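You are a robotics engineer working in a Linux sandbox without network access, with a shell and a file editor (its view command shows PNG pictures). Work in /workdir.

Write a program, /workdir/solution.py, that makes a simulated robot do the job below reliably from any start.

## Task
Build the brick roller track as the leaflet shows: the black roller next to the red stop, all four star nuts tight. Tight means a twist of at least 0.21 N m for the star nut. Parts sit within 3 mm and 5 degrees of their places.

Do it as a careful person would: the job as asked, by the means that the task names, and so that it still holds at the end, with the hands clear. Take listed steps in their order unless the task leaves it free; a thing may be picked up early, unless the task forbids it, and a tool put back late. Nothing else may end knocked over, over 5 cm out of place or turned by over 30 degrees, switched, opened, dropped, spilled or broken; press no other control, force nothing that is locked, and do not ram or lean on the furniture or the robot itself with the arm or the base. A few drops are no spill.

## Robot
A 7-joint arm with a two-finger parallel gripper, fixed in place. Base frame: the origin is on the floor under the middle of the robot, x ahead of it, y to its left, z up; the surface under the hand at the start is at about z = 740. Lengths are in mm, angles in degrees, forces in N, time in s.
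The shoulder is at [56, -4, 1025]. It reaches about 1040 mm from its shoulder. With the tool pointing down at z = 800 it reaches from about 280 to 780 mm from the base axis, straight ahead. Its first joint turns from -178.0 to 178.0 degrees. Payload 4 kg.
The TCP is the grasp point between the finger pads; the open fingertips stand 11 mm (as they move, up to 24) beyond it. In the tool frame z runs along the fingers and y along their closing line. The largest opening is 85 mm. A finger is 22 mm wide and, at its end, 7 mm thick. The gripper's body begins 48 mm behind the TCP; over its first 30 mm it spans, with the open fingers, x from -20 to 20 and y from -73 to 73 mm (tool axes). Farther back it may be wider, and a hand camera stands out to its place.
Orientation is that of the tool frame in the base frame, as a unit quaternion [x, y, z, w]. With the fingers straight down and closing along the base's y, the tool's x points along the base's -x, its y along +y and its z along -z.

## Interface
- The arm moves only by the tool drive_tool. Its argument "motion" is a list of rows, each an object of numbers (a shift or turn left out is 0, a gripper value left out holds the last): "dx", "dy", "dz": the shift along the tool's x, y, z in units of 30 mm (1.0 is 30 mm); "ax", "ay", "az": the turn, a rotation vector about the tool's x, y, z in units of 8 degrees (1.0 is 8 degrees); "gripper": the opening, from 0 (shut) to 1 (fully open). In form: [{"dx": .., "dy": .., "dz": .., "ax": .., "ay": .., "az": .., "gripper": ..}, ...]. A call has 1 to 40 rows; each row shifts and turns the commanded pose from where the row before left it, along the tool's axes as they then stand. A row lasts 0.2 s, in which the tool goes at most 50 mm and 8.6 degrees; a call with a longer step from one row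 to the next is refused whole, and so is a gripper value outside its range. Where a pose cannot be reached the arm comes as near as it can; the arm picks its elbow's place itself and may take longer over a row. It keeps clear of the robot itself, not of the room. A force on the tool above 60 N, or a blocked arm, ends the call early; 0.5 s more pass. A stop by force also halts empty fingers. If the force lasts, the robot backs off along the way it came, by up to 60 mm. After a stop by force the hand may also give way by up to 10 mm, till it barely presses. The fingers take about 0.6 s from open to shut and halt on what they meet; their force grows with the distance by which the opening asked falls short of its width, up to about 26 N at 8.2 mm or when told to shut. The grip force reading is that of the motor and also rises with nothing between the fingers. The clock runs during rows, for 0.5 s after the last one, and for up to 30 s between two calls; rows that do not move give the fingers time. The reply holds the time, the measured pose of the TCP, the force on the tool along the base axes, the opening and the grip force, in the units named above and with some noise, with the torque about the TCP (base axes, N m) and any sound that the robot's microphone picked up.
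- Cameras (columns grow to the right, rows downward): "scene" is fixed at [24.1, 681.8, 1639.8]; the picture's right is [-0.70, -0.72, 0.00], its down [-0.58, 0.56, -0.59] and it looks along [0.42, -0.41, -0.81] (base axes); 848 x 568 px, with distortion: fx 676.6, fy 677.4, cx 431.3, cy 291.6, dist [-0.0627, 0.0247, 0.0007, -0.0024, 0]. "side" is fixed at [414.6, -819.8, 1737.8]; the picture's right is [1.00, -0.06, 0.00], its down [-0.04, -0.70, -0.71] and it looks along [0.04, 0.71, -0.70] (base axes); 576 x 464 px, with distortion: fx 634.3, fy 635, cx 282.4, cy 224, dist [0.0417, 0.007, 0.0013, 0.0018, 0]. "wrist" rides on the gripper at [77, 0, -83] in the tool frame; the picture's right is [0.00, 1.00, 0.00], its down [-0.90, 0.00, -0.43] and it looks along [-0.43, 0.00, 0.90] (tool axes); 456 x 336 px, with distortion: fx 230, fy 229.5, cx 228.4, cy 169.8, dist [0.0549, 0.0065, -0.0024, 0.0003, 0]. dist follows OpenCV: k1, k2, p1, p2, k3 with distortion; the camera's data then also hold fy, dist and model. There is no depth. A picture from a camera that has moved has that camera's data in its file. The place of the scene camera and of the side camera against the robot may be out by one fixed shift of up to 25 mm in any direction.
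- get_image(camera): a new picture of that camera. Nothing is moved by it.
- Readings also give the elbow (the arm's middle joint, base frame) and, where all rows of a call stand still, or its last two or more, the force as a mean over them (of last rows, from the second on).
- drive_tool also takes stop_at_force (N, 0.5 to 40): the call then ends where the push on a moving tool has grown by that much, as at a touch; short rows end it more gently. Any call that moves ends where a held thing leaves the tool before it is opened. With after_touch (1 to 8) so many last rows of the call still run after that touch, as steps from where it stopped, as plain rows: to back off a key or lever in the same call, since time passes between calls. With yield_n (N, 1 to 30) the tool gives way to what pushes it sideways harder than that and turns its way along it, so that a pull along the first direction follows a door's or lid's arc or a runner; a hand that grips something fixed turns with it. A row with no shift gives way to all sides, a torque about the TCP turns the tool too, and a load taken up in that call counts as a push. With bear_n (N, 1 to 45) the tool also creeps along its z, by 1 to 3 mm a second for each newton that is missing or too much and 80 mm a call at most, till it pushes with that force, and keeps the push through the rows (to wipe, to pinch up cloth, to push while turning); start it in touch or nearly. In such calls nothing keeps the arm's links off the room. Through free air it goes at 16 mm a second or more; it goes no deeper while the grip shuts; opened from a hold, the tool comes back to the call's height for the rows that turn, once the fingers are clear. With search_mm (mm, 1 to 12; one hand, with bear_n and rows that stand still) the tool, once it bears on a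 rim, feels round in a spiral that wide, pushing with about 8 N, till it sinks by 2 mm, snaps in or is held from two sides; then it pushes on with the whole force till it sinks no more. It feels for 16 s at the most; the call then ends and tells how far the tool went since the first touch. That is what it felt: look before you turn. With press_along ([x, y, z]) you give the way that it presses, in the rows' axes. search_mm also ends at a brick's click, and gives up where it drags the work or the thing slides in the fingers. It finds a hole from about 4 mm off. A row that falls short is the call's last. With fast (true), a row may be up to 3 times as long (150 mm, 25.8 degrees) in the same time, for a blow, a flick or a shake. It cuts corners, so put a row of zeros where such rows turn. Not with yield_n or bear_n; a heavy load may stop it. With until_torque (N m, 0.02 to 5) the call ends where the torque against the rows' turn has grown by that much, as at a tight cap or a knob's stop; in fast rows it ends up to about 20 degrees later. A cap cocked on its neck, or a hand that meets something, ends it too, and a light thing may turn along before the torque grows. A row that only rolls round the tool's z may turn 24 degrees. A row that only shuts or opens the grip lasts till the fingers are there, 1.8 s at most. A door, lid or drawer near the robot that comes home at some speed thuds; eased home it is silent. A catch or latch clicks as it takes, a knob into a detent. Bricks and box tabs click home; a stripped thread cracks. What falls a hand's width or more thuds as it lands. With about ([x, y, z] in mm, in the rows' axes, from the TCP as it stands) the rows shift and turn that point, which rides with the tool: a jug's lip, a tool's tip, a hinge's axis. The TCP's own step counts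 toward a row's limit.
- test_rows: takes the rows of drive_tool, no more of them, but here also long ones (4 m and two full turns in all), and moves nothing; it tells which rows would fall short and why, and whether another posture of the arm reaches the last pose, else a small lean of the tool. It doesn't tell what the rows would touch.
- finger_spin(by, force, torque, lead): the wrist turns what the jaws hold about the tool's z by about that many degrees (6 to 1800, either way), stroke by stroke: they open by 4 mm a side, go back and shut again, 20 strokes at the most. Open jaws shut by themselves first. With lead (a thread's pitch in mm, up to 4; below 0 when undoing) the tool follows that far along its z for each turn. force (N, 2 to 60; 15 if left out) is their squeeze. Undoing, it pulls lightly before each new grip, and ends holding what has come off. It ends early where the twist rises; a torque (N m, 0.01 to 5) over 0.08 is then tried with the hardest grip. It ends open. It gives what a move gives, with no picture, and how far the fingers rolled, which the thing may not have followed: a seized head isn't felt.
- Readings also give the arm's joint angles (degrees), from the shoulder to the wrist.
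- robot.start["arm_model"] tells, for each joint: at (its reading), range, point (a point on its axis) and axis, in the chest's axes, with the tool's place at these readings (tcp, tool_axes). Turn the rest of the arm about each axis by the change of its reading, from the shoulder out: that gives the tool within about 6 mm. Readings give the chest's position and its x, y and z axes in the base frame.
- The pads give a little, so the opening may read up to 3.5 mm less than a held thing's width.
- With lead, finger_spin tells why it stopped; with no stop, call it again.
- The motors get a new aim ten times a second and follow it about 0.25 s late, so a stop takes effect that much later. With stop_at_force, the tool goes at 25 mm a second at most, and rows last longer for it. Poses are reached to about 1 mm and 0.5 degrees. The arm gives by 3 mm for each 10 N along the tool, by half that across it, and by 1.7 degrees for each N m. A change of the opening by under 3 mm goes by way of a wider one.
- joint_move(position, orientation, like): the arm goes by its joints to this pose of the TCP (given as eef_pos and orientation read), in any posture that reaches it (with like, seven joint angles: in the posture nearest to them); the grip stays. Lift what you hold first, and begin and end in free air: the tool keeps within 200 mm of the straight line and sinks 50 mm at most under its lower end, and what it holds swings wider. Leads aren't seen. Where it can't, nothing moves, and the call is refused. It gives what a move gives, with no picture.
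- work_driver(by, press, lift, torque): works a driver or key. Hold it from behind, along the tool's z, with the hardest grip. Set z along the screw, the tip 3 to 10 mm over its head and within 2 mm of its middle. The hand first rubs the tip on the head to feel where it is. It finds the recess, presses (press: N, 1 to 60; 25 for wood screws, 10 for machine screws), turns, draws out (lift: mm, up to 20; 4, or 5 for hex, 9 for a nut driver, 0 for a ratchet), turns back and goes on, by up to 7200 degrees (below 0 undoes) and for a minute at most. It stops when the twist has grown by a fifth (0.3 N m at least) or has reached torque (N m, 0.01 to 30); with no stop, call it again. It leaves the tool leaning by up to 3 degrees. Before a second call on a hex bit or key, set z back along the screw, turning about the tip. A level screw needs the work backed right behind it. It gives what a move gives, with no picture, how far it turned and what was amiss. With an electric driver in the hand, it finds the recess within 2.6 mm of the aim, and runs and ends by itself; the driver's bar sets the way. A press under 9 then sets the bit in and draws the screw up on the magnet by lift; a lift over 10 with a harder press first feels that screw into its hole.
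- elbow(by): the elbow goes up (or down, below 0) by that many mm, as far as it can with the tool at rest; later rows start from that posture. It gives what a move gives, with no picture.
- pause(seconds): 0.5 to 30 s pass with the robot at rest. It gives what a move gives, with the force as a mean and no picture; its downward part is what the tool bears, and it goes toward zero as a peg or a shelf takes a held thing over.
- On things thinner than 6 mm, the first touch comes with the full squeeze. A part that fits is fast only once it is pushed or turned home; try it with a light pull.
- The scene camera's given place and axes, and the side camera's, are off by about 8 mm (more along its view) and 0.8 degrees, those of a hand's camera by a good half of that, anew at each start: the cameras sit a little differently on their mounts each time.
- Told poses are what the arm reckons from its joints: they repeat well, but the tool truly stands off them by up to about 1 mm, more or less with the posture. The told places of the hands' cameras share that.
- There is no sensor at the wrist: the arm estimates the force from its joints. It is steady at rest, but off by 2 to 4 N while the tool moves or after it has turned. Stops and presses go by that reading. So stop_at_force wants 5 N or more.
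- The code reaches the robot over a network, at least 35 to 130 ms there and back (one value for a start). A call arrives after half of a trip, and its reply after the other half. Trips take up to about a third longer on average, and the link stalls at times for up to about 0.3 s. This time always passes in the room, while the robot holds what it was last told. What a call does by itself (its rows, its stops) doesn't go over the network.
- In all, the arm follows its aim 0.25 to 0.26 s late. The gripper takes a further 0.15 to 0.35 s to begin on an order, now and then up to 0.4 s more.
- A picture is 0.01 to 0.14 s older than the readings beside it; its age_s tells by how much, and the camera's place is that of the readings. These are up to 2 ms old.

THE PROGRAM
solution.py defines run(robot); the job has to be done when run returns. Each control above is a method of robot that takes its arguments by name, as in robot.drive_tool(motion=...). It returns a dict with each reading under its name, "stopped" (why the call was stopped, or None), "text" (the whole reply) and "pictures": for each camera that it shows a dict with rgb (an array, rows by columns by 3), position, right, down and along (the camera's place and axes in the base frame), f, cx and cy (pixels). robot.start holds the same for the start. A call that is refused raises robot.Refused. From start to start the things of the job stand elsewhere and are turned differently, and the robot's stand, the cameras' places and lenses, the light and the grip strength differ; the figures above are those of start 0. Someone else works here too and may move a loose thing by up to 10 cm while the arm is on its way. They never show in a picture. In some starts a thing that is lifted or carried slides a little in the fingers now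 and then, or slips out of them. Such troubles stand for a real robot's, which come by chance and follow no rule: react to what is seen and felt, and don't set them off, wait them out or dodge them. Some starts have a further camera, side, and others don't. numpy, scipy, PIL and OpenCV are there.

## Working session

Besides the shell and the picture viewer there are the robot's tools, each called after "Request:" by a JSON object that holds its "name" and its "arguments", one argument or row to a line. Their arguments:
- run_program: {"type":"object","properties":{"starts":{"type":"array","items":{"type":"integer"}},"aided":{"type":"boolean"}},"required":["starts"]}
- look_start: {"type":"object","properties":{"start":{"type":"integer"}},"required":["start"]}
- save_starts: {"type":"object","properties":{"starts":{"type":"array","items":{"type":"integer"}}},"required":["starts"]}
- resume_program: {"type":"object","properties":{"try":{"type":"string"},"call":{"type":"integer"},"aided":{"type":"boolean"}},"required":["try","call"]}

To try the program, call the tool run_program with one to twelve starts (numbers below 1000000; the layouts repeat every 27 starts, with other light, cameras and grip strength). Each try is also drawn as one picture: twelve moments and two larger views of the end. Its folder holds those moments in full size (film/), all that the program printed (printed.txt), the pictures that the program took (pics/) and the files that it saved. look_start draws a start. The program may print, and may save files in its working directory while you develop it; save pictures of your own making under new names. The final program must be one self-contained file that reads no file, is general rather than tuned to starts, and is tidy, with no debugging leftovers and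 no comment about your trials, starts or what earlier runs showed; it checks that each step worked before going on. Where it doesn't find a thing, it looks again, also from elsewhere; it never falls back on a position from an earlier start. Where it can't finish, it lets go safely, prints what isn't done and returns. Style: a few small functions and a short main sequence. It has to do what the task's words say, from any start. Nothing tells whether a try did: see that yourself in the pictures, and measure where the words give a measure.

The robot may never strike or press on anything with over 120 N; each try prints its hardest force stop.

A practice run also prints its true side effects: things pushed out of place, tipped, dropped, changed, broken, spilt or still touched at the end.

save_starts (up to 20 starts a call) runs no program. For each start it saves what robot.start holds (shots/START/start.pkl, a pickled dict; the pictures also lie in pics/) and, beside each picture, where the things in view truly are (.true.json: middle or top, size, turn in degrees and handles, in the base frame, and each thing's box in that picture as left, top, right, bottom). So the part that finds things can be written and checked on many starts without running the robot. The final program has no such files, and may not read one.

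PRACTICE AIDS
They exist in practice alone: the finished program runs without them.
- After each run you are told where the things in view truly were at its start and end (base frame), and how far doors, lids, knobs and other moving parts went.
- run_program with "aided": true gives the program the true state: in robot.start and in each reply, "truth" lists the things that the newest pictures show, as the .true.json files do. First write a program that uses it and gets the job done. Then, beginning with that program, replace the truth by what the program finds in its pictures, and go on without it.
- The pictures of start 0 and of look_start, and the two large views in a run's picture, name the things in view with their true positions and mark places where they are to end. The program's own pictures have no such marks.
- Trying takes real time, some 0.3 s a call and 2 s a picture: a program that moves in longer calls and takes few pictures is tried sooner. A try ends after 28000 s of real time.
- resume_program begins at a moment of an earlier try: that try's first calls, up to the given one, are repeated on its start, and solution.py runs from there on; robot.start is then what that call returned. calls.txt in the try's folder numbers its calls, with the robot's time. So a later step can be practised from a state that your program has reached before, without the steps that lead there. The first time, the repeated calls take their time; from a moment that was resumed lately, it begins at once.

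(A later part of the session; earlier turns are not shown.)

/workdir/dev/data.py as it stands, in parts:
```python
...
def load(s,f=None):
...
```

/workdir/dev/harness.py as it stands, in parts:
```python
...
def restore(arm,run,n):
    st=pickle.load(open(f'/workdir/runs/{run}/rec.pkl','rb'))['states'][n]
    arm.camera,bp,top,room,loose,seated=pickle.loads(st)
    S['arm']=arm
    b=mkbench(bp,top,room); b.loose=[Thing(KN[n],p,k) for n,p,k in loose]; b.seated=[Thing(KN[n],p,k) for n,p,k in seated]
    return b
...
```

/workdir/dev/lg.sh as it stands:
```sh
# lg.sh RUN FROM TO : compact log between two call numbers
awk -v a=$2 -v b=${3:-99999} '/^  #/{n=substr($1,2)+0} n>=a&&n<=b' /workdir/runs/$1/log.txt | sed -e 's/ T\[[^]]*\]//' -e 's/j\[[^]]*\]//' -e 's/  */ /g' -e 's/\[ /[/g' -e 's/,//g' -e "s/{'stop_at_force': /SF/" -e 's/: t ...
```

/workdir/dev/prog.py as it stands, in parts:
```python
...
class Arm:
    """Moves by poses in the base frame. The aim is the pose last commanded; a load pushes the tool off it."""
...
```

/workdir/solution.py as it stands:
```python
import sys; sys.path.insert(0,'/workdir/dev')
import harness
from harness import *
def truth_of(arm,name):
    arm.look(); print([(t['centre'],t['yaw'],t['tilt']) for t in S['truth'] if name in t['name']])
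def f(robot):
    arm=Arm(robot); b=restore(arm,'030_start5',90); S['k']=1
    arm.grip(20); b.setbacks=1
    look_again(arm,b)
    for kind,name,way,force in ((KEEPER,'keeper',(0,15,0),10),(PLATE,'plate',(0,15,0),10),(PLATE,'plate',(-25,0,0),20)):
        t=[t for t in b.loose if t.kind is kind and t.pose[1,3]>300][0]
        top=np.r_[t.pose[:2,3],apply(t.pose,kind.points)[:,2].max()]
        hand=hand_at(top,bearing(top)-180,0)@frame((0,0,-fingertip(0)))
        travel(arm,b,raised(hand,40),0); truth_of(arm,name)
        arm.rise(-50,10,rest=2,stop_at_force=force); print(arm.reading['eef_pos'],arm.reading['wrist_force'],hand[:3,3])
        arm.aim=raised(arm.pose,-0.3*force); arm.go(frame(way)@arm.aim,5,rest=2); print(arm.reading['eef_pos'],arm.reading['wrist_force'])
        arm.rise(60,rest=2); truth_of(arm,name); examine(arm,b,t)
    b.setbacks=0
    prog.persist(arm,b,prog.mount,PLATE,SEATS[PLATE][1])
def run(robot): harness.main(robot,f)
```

Request:
{"name": "resume_program", "arguments": {
  "try": "030_start5",
  "call": 103,
  "aided": true
}}

```text
start 5: the program ran to its end; ended at 154 s after 0 calls; force stops 0; side effects: none; picture: runs/031_start5/film.png
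truly, at the start (base frame, mm): track bed middle [624.0, 260.0, 791.0], turned -90.0 degrees; slotted side plate middle [547.0, 458.0, 760.0], turned 0.0 degrees; keeper bar middle [533.0, 530.0, 745.0], turned -1.0 degrees; guide rail middle [549.0, 576.0, 747.0], turned -2.0 degrees; slotted side plate middle [549.0, 31.0, 760.0], turned 5.0 degrees; keeper bar middle [568.0, -23.0, 745.0], turned 3.0 degrees; guide rail middle [678.0, -86.0, 747.0], turned -1.0 degrees; steel roller middle [455.0, 251.0, 759.0], turned -90.0 degrees; steel roller middle [455.0, 199.0, 759.0], turned -90.0 degrees; steel roller middle [455.0, 147.0, 759.0], turned -90.0 degrees; steel roller middle [455.0, 353.0, 759.0], turned -90.0 degrees; brake roller middle [455.0, 303.0, 759.0], turned -90.0 degrees; end stop middle [441.0, 82.0, 775.0], turned -100.0 degrees; spacer middle [533.0, 691.0, 750.0], turned -3.0 degrees; spacer middle [561.0, -151.0, 750.0], turned 52.0 degrees; spacer middle [355.0, 439.0, 750.0], turned 73.0 degrees
truly, at the end (base frame, mm): track bed middle [600.0, 259.0, 791.0], turned -90.0 degrees; slotted side plate middle [553.0, 465.0, 748.0], turned 6.0 degrees; keeper bar middle [533.0, 530.0, 745.0], turned -1.0 degrees; guide rail middle [549.0, 576.0, 747.0], turned -2.0 degrees; slotted side plate middle [538.0, 258.0, 768.0], turned 90.0 degrees; keeper bar middle [568.0, -23.0, 745.0], turned 3.0 degrees; guide rail middle [678.0, -86.0, 747.0], turned -1.0 degrees; steel roller middle [455.0, 251.0, 759.0], turned -90.0 degrees; steel roller middle [455.0, 199.0, 759.0], turned -90.0 degrees; steel roller middle [455.0, 147.0, 759.0], turned -90.0 degrees; steel roller middle [455.0, 353.0, 759.0], turned -90.0 degrees; brake roller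 middle [455.0, 303.0, 759.0], turned -90.0 degrees; end stop middle [441.0, 82.0, 775.0], turned -100.0 degrees; spacer middle [533.0, 691.0, 750.0], turned -3.0 degrees; spacer middle [561.0, -151.0, 750.0], turned 52.0 degrees; spacer middle [355.0, 439.0, 750.0], turned 73.0 degrees
None all last):
  File "/workdir/dev/harness.py", line 97, in main
    try: (f or prog.run)(spy)
         ~~~~~~~~~~~~~~~^^^^^
  File "solution.py", line 7, in f
    arm=Arm(robot); b=restore(arm,'030_start5',90); S['k']=1
  File "/workdir/dev/prog.py", line 659, in __init__
    self.camera = Camera(robot.start)
                  ~~~~~~^^^^^^^^^^^^^
  File "/workdir/dev/prog.py", line 307, in __init__
    picture = start["pictures"]["wrist"]
              ~~~~~~~~~~~~~~~~~^^^^^^^^^
KeyError: 'wrist'

cpu 0
```

```bash
cd /workdir; ls shots | tr '\n' ' '; cat >> dev/harness.py <<'E'
def resumed(robot,run,n):
    """arm and bench at the step that began at call n of the run; the arm is where the resumed call left it"""
    now=robot.start; robot.start=pickle.load(open('/workdir/shots/%s/start.pkl'%run.split('start')[1],'rb'))
    arm=Arm(robot); arm.reading=robot.last=now if 'eef_pos' in now else robot.pause(seconds=0.5); arm.aim=arm.pose
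    S['k']=pickle.load(open(f'/workdir/runs/{run}/rec.pkl','rb'))['ks'][n]-1
    return arm,restore(arm,run,n)
E
sed -i "s/arm=Arm(robot); b=restore(arm,'030_start5',90); S\['k'\]=1/arm,b=resumed(robot,'030_start5',90)/" solution.py
```

```text
0 1 10 11 12 13 14 15 16 17 18 19 2 20 21 22 23 24 25 26 27 28 29 3 30 31 32 33 34 35 36 37 38 39 4 5 6 7 8 9 
```

Request:
{"name": "resume_program", "arguments": {
  "try": "030_start5",
  "call": 103,
  "aided": true
}}

```text
start 5: the program ran to its end; ended at 598 s after 315 calls; force stops 0; side effects: track spacer on the floor; picture: runs/032_start5/film.png
truly, at the start (base frame, mm): track bed middle [624.0, 260.0, 791.0], turned -90.0 degrees; slotted side plate middle [547.0, 458.0, 760.0], turned 0.0 degrees; keeper bar middle [533.0, 530.0, 745.0], turned -1.0 degrees; guide rail middle [549.0, 576.0, 747.0], turned -2.0 degrees; slotted side plate middle [549.0, 31.0, 760.0], turned 5.0 degrees; keeper bar middle [568.0, -23.0, 745.0], turned 3.0 degrees; guide rail middle [678.0, -86.0, 747.0], turned -1.0 degrees; steel roller middle [455.0, 251.0, 759.0], turned -90.0 degrees; steel roller middle [455.0, 199.0, 759.0], turned -90.0 degrees; steel roller middle [455.0, 147.0, 759.0], turned -90.0 degrees; steel roller middle [455.0, 353.0, 759.0], turned -90.0 degrees; brake roller middle [455.0, 303.0, 759.0], turned -90.0 degrees; end stop middle [441.0, 82.0, 775.0], turned -100.0 degrees; spacer middle [533.0, 691.0, 750.0], turned -3.0 degrees; spacer middle [561.0, -151.0, 750.0], turned 52.0 degrees; spacer middle [355.0, 439.0, 750.0], turned 73.0 degrees
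truly, at the end (base frame, mm): track bed middle [600.0, 259.0, 791.0], turned -90.0 degrees; slotted side plate middle [662.0, 258.0, 768.0], turned 90.0 degrees; keeper bar middle [646.0, -261.0, 745.0], turned 26.0 degrees; guide rail middle [549.0, 576.0, 747.0], turned -2.0 degrees; slotted side plate middle [538.0, 258.0, 768.0], turned 90.0 degrees; keeper bar middle [568.0, -23.0, 745.0], turned 3.0 degrees; guide rail middle [678.0, -86.0, 747.0], turned -1.0 degrees; steel roller middle [455.0, 251.0, 759.0], turned -90.0 degrees; steel roller middle [455.0, 199.0, 759.0], turned -90.0 degrees; steel roller middle [455.0, 147.0, 759.0], turned -90.0 degrees; steel roller middle [455.0, 353.0, 759.0], turned -90.0 degrees; brake roller middle [455.0, 303.0, 759.0], turned -90.0 degrees; end stop middle [441.0, 82.0, 775.0], turned -100.0 degrees; spacer middle [533.0, 691.0, 750.0], turned -3.0 degrees; spacer middle [561.0, -151.0, 750.0], turned 52.0 degrees; spacer middle [-155.0, 487.0, 8.0], turned 64.0 degrees
[([533.0, 530.0, 745.0], -1.0, 0), ([568.0, -23.0, 745.0], 3.0, 0)]
[531.5, 531.0, 773.9] [-1.0, -0.2, 3.6] [532.32 531.47 773.68]
[531.3, 546.4, 773.9] [-1.2, 1.1, 1.7]
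[([533.0, 531.0, 745.0], -1.0, 0), ([568.0, -23.0, 745.0], 3.0, 0)]
[([553.0, 465.0, 748.0], 6.0, 90), ([538.0, 258.0, 768.0], 90.0, 0)]
[552.9, 464.2, 779.9] [0.9, 1.3, 1.4] [553.34 465.05 780.26]
[553.3, 479.3, 779.8] [0.3, 0.5, -0.6]
[([553.0, 465.0, 748.0], 6.0, 90), ([538.0, 258.0, 768.0], 90.0, 0)]
[([524.0, 473.0, 748.0], 6.0, 90), ([538.0, 258.0, 768.0], 90.0, 0)]
[553.0, 465.5, 779.8] [-2.2, -2.9, 13.6] [553.37 465.17 780.17]
[533.5, 466.2, 780.0] [4.9, 1.5, 11.4]
[([499.0, 473.0, 748.0], 6.0, 90), ([538.0, 258.0, 768.0], 90.0, 0)]
Trouble: stopped in row 5: the held thing left the tool; the commanded pose is now the measured one
cpu 39
```

```bash
cd /workdir/dev; sh lg.sh 032_start5 1 400 | grep -v "fit \|test" | sed -n 22,230p | cut -c1-135
```

```text
 #44 11 t214 [537.8 450.6 928.3] F[0.2 -1.0 0.4] w85.2 
 #47 11 t217 [517.8 466.4 918.7] F[1.1 -3.4 2.6] w85.2 
 #50 11 t220 [548.9 468.4 932.2] F[1.2 0.1 0.5] w85.2 
 lie 0.7s side plate 5 q0.80 from [553. 465. 748.] at [553.3 465.1 748.6] up [0. 1. 0.] yaw -174
STOCK 4.9s [('rail' 549 577 747 178) ('rail' 678 -86 747 179) ('stop' 440 82 775 170) (' bar' 532 531 745 179) (' bar' 568 -23 745 3) (
 #53 15 t225 [532.0 531.1 814.0] F[1.4 -0.9 0.5] w0.0 
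 #55 8 t228 [531.5 531.0 773.9] F[-1.0 -0.2 3.6] w0.0 SF10} stopped in row 7
 #56 6 t229 [531.3 546.4 773.9] F[-1.2 1.1 1.7] w0.0 
 #57 4 t231 [531.2 545.9 834.1] F[-1.8 0.2 1.4] w0.0 
 #60 15 t235 [534.8 496.3 914.6] F[0.7 0.2 2.2] w85.2 
 #63 11 t238 [517.3 515.7 925.8] F[-0.3 2.3 2.2] w85.2 
 #66 11 t241 [497.8 529.9 914.8] F[-2.1 -2.0 1.1] w85.2 
 lie 0.3s keeper bar 3 q0.95 from [532. 531. 745.] at [533.4 530.8 744.9] up [0. 0. 1.] yaw 179
 #69 15 t245 [552.6 464.2 819.7] F[-1.9 -1.4 1.7] w0.0 
 #71 8 t248 [552.9 464.2 779.9] F[0.9 1.3 1.4] w0.0 SF10} stopped in row 7
 #72 6 t250 [553.3 479.3 779.8] F[0.3 0.5 -0.6] w0.0 
 #73 4 t251 [553.2 479.8 839.4] F[1.2 0.5 -0.7] w0.0 
 #76 13 t254 [555.3 460.4 933.9] F[2.9 1.3 -1.3] w85.2 
 #79 11 t258 [552.0 429.8 918.8] F[0.3 3.2 0.6] w85.2 
 #82 11 t260 [538.2 450.0 928.3] F[0.6 2.2 -0.4] w85.2 
 #85 11 t264 [517.8 466.9 919.5] F[0.7 0.7 0.2] w85.2 
 #88 11 t267 [549.3 466.8 933.4] F[0.4 0.1 0.0] w85.2 
 lie 0.7s side plate 5 q0.77 from [553. 465. 749.] at [553.4 465.2 748.5] up [0. 1. 0.] yaw -174
 #91 14 t271 [552.8 465.4 819.5] F[1.3 1.7 0.0] w0.0 
 #93 8 t274 [553.0 465.5 779.8] F[-2.2 -2.9 13.6] w0.0 SF20} 
 #94 8 t276 [533.5 466.2 780.0] F[4.9 1.5 11.4] w0.0 
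 #95 4 t278 [528.4 465.7 830.2] F[1.9 -0.7 -1.2] w0.0 
 #98 13 t281 [554.8 461.6 932.8] F[0.5 0.7 1.0] w85.2 
 #101 11 t284 [553.0 428.5 919.4] F[1.6 1.2 -0.3] w85.2 
 #104 11 t288 [537.6 451.3 928.3] F[-1.0 0.5 -0.1] w85.2 
 #107 11 t291 [517.7 466.2 919.3] F[-0.7 -0.2 -0.4] w85.2 
 #110 11 t294 [550.0 467.5 932.5] F[-0.5 0.7 -0.2] w85.2 
 lie 0.7s side plate 5 q0.61 from [553. 465. 748.] at [550.4 478.2 748.6] up [0. 1. 0.] yaw -174
STEP 111 side plate 2
 plan 0.0s NONE side plate [550.36 478.15 748.59]
 plan 0.4s NONE side plate [550.36 478.15 748.59]
 plan 1.5s NONE side plate [550.36 478.15 748.59]
 plan 0.0s keeper bar [533.41 530.81 744.94] cost -9 tilt 40/40 swing 0 head -181/-154 hold [-7.54 0. 22.95]
 #113 11 t303 [524.7 530.4 851.8] F[-0.1 1.3 0.1] w27.6 
 #115 4 t304 [523.5 531.1 797.7] F[-0.6 -1.4 1.5] w27.6 
 #117 5 t307 [524.0 530.5 767.3] F[1.3 1.2 -0.8] w27.6 SF12} 
 #119 1 t308 [524.0 530.6 767.6] F[1.1 1.1 -1.3] w16.0 
 #120 5 t310 [524.0 531.1 807.6] F[-0.2 2.3 -2.5] w16.0 
 #123 29 t317 [637.6 -264.7 790.3] F[0.7 1.0 -2.7] w16.0 
 #125 3 t318 [636.9 -263.4 777.2] F[1.5 1.3 -2.9] w16.0 
 #126 6 t320 [637.1 -264.4 767.5] F[-1.7 1.3 3.3] w16.0 SF10} 
 #127 1 t321 [637.0 -264.4 767.5] F[-2.0 0.8 2.1] w16.0 
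 #128 1 t322 [637.7 -264.7 767.3] F[-0.2 1.6 0.4] w24.4 
 #129 4 t323 [637.4 -263.9 827.8] F[-0.9 -0.9 1.7] w24.4 
 plan 0.0s NONE side plate [550.36 478.15 748.59]
 plan 0.4s NONE side plate [550.36 478.15 748.59]
 plan 0.0s side plate [550.36 478.15 748.59] cost -37 tilt 10/10 swing 0 head -174/-184 hold [-1. -0. 17.92]
 #131 22 t332 [546.9 478.1 850.9] F[-0.9 -1.7 -0.2] w52.4 
 #133 4 t333 [547.7 478.0 795.9] F[-1.0 -0.8 0.3] w52.4 
 #135 4 t336 [548.6 477.6 766.4] F[-1.8 0.5 -1.8] w52.4 SF12} 
 #137 1 t338 [548.5 477.8 766.5] F[-1.8 0.4 -1.2] w40.0 
 #138 5 t339 [548.2 477.5 806.3] F[0.0 1.1 -4.7] w40.0 
 #141 9 t342 [530.5 488.8 790.8] F[-0.6 1.2 -5.8] w40.0 
 #143 3 t343 [530.4 490.3 776.6] F[0.1 0.8 -5.2] w40.0 
 #144 6 t345 [530.5 490.3 766.4] F[-2.8 2.0 1.4] w40.0 SF10} 
 #145 1 t346 [529.9 490.2 766.6] F[-1.5 0.5 -3.8] w40.0 
 #146 1 t347 [530.6 490.9 766.7] F[-0.1 0.4 0.6] w47.6 
 #147 4 t349 [530.4 491.2 827.3] F[-1.0 0.4 0.0] w47.6 
 plan 0.0s NONE side plate [532.43 490.2 748. ]
 plan 0.0s side plate [532.43 490.2 748. ] cost -25 tilt 45/-45 swing 0 head -184/-64 hold [-6.26 -0. 18.51]
 #149 10 t353 [523.3 490.5 850.2] F[-1.3 -0.6 0.5] w52.8 
 #151 4 t355 [523.4 490.7 795.2] F[0.3 -0.3 -0.1] w52.8 
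 #153 4 t357 [525.3 491.0 765.4] F[-0.5 1.6 1.4] w52.8 SF12} 
 #155 1 t359 [525.2 491.1 765.7] F[-1.7 1.8 0.1] w40.0 
 #156 5 t361 [525.1 491.5 805.3] F[-0.7 1.3 0.7] w0.0 stopped in row 5: the held thing left the tool; the commanded pose is now the mea
TROUBLE in pick stopped in row 5: the held thing left the tool; the commanded pose is now the measured one
TROUBLE in rearrange stopped in row 5: the held thing left the tool; the commanded pose is now the measured one
TROUBLE in fetch stopped in row 5: the held thing left the tool; the commanded pose is now the measured one
 #157 1 t362 [525.1 491.5 805.3] F[-0.7 1.4 0.4] w0.0 
 #158 1 t363 [525.1 491.5 805.3] F[-0.2 1.8 0.9] w8.1 
 #159 4 t365 [524.9 491.2 865.3] F[-1.5 1.8 0.7] w8.1 
UNWIND
 #160 5 t366 [525.2 490.8 1050.6] F[-1.3 0.0 0.9] w8.1 
 #161 joint_move t369 [512.1 409.9 955.6] F[-1.9 1.2 0.0] w8.1 
 #162 joint_move t371 [446.9 386.4 950.6] F[-2.6 0.8 0.0] w8.1 
 #163 joint_move t373 [376.1 378.6 1007.8] F[1.0 0.5 0.9] w8.1 
 #164 15 t376 [442.3 -177.6 1080.5] F[-2.8 0.9 0.9] w85.2 
 #166 7 t379 [480.1 22.6 1080.2] F[-2.1 2.2 0.9] w84.8 
 #168 7 t381 [420.1 216.6 1079.9] F[-0.1 2.1 -0.1] w84.8 
 #170 7 t383 [276.3 359.9 1080.1] F[-0.4 2.5 -0.2] w84.8 
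 #172 7 t385 [341.6 529.5 1080.0] F[-1.1 -0.8 2.4] w84.8 
 #174 7 t387 [491.4 416.5 1080.1] F[-1.4 2.0 0.4] w84.8 
 #176 8 t390 [624.5 205.4 1080.1] F[-2.4 2.1 0.9] w84.8 
 #178 8 t392 [659.7 -20.7 1079.9] F[-2.5 1.4 0.4] w84.8 
 #180 8 t394 [609.2 -244.1 1080.1] F[-0.3 1.5 -0.2] w84.8 
 #183 18 t399 [559.2 229.5 942.6] F[-1.3 0.6 0.1] w84.8 
 #186 4 t400 [529.4 198.4 914.6] F[-0.3 2.3 2.0] w85.2 
 #189 16 t405 [489.4 259.3 963.9] F[0.7 1.5 1.3] w84.8 
 #192 5 t406 [519.3 258.7 953.8] F[-1.9 -1.1 0.4] w84.8 
 #195 17 t411 [548.5 289.3 943.6] F[-0.9 1.8 1.2] w84.8 
 lie 0.5s side plate 4 q0.80 from [482. 504. 760.] at [482.2 495.1 748.6] up [0. 1. 0.] yaw 176
 #198 32 t422 [485.4 491.5 933.6] F[-0.4 2.8 -1.6] w84.8 
 #201 11 t425 [485.1 460.6 918.3] F[-0.6 1.5 1.5] w85.2 
 #204 11 t428 [468.0 478.3 930.3] F[-0.8 3.7 0.7] w84.8 
 #207 11 t431 [446.6 492.7 918.6] F[-2.7 2.2 0.5] w84.8 
 #210 11 t434 [478.9 495.9 933.4] F[-3.8 -0.2 -0.5] w84.8 
 lie 0.7s side plate 5 q0.78 from [482. 495. 749.] at [482.9 495. 748.2] up [0. 1. 0.] yaw 176
 lie 0.9s spacer 4 q0.32 from [662. -250. 790.] at [670.1 -247.6 760.6] up [0.24 0.94 0.25] yaw 34
 lie 0.9s spacer 4 q0.21 from [640. -260. 790.] at [635.2 -263. 788.5] up [0. 1. 0.] yaw -157
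 lie 0.9s spacer 4 q0.45 from [684. -18. 790.] at [691.2 -26.5 788.5] up [0. 1. 0.] yaw 129
 #213 15 t443 [687.6 -30.7 878.6] F[0.3 1.0 0.5] w84.8 
 #216 12 t446 [664.3 -50.8 865.1] F[-1.0 2.0 1.4] w85.2 
 #219 12 t449 [670.4 -25.3 874.1] F[0.1 -0.3 2.4] w84.8 
 #222 13 t453 [666.9 -0.4 865.0] F[-2.1 0.8 2.2] w84.8 
 #225 12 t456 [690.2 -22.6 879.9] F[-1.6 0.4 1.2] w85.2 
 lie 1.1s spacer 5 q0.43 from [691. -27. 789.] at [691.8 -17.7 743.2] up [-0.01 0.99 -0.12] yaw -177
 lie 0.9s spacer 4 q0.41 from [620. -270. 790.] at [623.8 -271.6 758.3] up [0.18 0.97 0.18] yaw 31
 #228 18 t462 [620.7 -274.3 848.6] F[0.1 0.0 0.0] w84.8 
 #231 13 t466 [590.5 -283.5 834.3] F[-2.9 0.3 2.4] w84.8 
 #234 13 t469 [605.1 -262.7 845.1] F[-1.5 0.0 0.1] w84.8 
 #237 13 t473 [612.3 -238.3 834.6] F[-1.8 1.6 -0.8] w84.8 
 #240 13 t476 [623.8 -266.9 849.7] F[-0.3 1.1 -0.2] w84.8 
 lie 1.1s spacer 5 q0.43 from [624. -272. 758.] at [623.8 -272.5 740.9] up [0. 0.99 0.15] yaw 25
 lie 0.9s spacer 4 q0.59 from [496. 202. 790.] at [496.2 199.3 788.3] up [0. 1. 0.] yaw -89
 #243 27 t485 [498.3 195.1 880.4] F[-1.0 1.4 2.1] w84.8 
 #246 12 t488 [483.3 166.0 864.6] F[-0.2 2.0 -0.2] w84.8 
 #249 12 t491 [477.4 191.2 874.8] F[-3.0 0.5 -0.4] w84.8 
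 #252 15 t495 [462.4 211.4 864.8] F[-0.2 0.3 2.7] w84.8 
 #255 12 t498 [493.4 202.5 879.2] F[-1.1 1.7 0.8] w84.8 
 lie 1.2s spacer 5 q0.54 from [496. 199. 788.] at [496.1 198.8 775.5] up [0.16 0.98 0.12] yaw -0
 lie 0.9s spacer 4 q0.63 from [498. 248. 790.] at [495.9 247.9 788.4] up [0. 1. 0.] yaw 94
 #258 21 t506 [496.4 243.8 878.9] F[-1.3 1.2 0.1] w84.8 
 #261 12 t509 [487.1 213.6 864.3] F[-1.2 2.8 -0.5] w84.8 
 #264 12 t512 [477.7 237.4 875.5] F[-0.1 2.5 0.9] w84.8 
 #267 15 t516 [461.6 257.0 864.6] F[-3.5 0.4 0.9] w84.8 
 #270 12 t519 [492.9 250.8 879.3] F[-3.0 0.6 0.9] w84.8 
 lie 1.1s spacer 5 q0.49 from [496. 248. 788.] at [496.5 250.6 774.5] up [-0.02 0.99 -0.12] yaw 180
STOCK 16.4s [('rail' 549 577 747 178) ('rail' 678 -86 747 179) ('stop' 440 82 775 170) (' bar' 568 -23 745 3) ('ller' 453 198 759 0) ('
 plan 0.0s NONE side plate [482.93 494.99 748.17]
 plan 0.0s side plate [482.93 494.99 748.17] cost -25 tilt 45/-45 swing 0 head -184/-64 hold [-6.26 -0. 18.51]
 #273 13 t526 [473.7 496.2 851.3] F[-3.4 0.2 1.2] w52.0 
 #275 4 t528 [473.1 494.5 795.5] F[-0.8 1.2 1.7] w52.0 
 #277 4 t530 [474.1 496.0 765.9] F[-2.0 -0.7 0.0] w52.0 SF12} 
 #279 1 t532 [474.1 495.9 766.2] F[-0.8 -0.5 0.2] w40.0 
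 #280 5 t533 [473.9 495.8 805.5] F[-0.1 -1.4 -6.1] w40.0 
 #283 36 t542 [563.6 -212.2 921.9] F[-2.5 0.3 -7.5] w40.0 
 #285 3 t543 [563.4 -211.7 907.3] F[-0.9 1.6 -7.9] w40.0 
 #286 6 t545 [563.7 -211.2 898.6] F[-0.3 -0.5 3.6] w40.0 SF10} 
 #287 1 t546 [563.5 -210.9 898.7] F[-0.9 0.5 -2.0] w40.0 
 #288 1 t547 [563.2 -211.0 898.7] F[1.3 -1.4 -1.4] w48.8 
 #289 4 t548 [563.9 -210.7 958.9] F[0.9 -0.8 0.4] w48.8 
 plan 0.0s side plate [571.67 -227.39 890. ] cost -49 tilt -45/45 swing 0 head -334/-90 hold [-13.33 0. 15.98]
UNWIND
 #290 3 t550 [563.5 -210.4 1049.8] F[-1.9 -0.3 -0.2] w48.8 
 #291 joint_move t551 [638.1 -204.8 1180.9] F[0.0 -2.3 -2.0] w48.8 
 #292 joint_move t554 [623.2 -156.0 1092.2] F[0.6 -1.6 1.4] w48.8 
 #293 joint_move t557 [592.9 -91.1 1032.8] F[-1.4 -2.1 2.1] w48.8 
 #294 joint_move t560 [552.7 -15.1 1007.5] F[-0.2 -0.9 1.8] w48.8 
 #296 33 t567 [552.7 -236.5 976.3] F[1.0 0.2 1.1] w52.8 
 #298 4 t568 [556.1 -233.5 922.3] F[0.5 -0.3 0.5] w52.8 
 #300 5 t571 [556.0 -234.6 891.5] F[-0.4 0.5 2.1] w52.8 SF12} 
 #302 1 t572 [556.0 -234.7 891.8] F[-0.8 1.4 0.8] w16.0 
 #303 5 t574 [556.7 -234.5 931.5] F[0.9 0.8 -4.6] w16.0 
 #306 40 t583 [502.9 187.4 917.1] F[-1.0 -0.3 -3.9] w16.0 
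 #307 12 t586 [663.7 254.2 898.4] F[-0.6 1.5 -1.3] w16.0 
 lineup
 #309 3 t587 [661.4 255.4 890.5] F[0.1 -1.4 -2.6] w16.0 
 #310 6 t589 [661.1 256.8 877.3] F[-0.2 4.6 -4.1] w16.0 SF12} 
 off [[0.2 1.9 86.5] [-0.3 1.9 87.7]] defl [-0.1 1.8 0.1]
 #312 9 t594 [661.3 256.2 786.8] F[0.3 2.4 -4.7] w16.0 SF15} 
 off [[0.6 1.3 -3.8] [-0.4 1.3 -3.0]] defl [0.1 1.2 -0.3]
 #313 1 t595 [661.4 256.3 787.2] F[1.6 -0.4 -5.7] w16.0 
 #314 1 t596 [661.6 256.8 787.6] F[0.1 -2.3 1.1] w23.7 
 #315 5 t598 [660.7 256.5 894.2] F[-1.9 -0.6 -1.7] w23.7 
```

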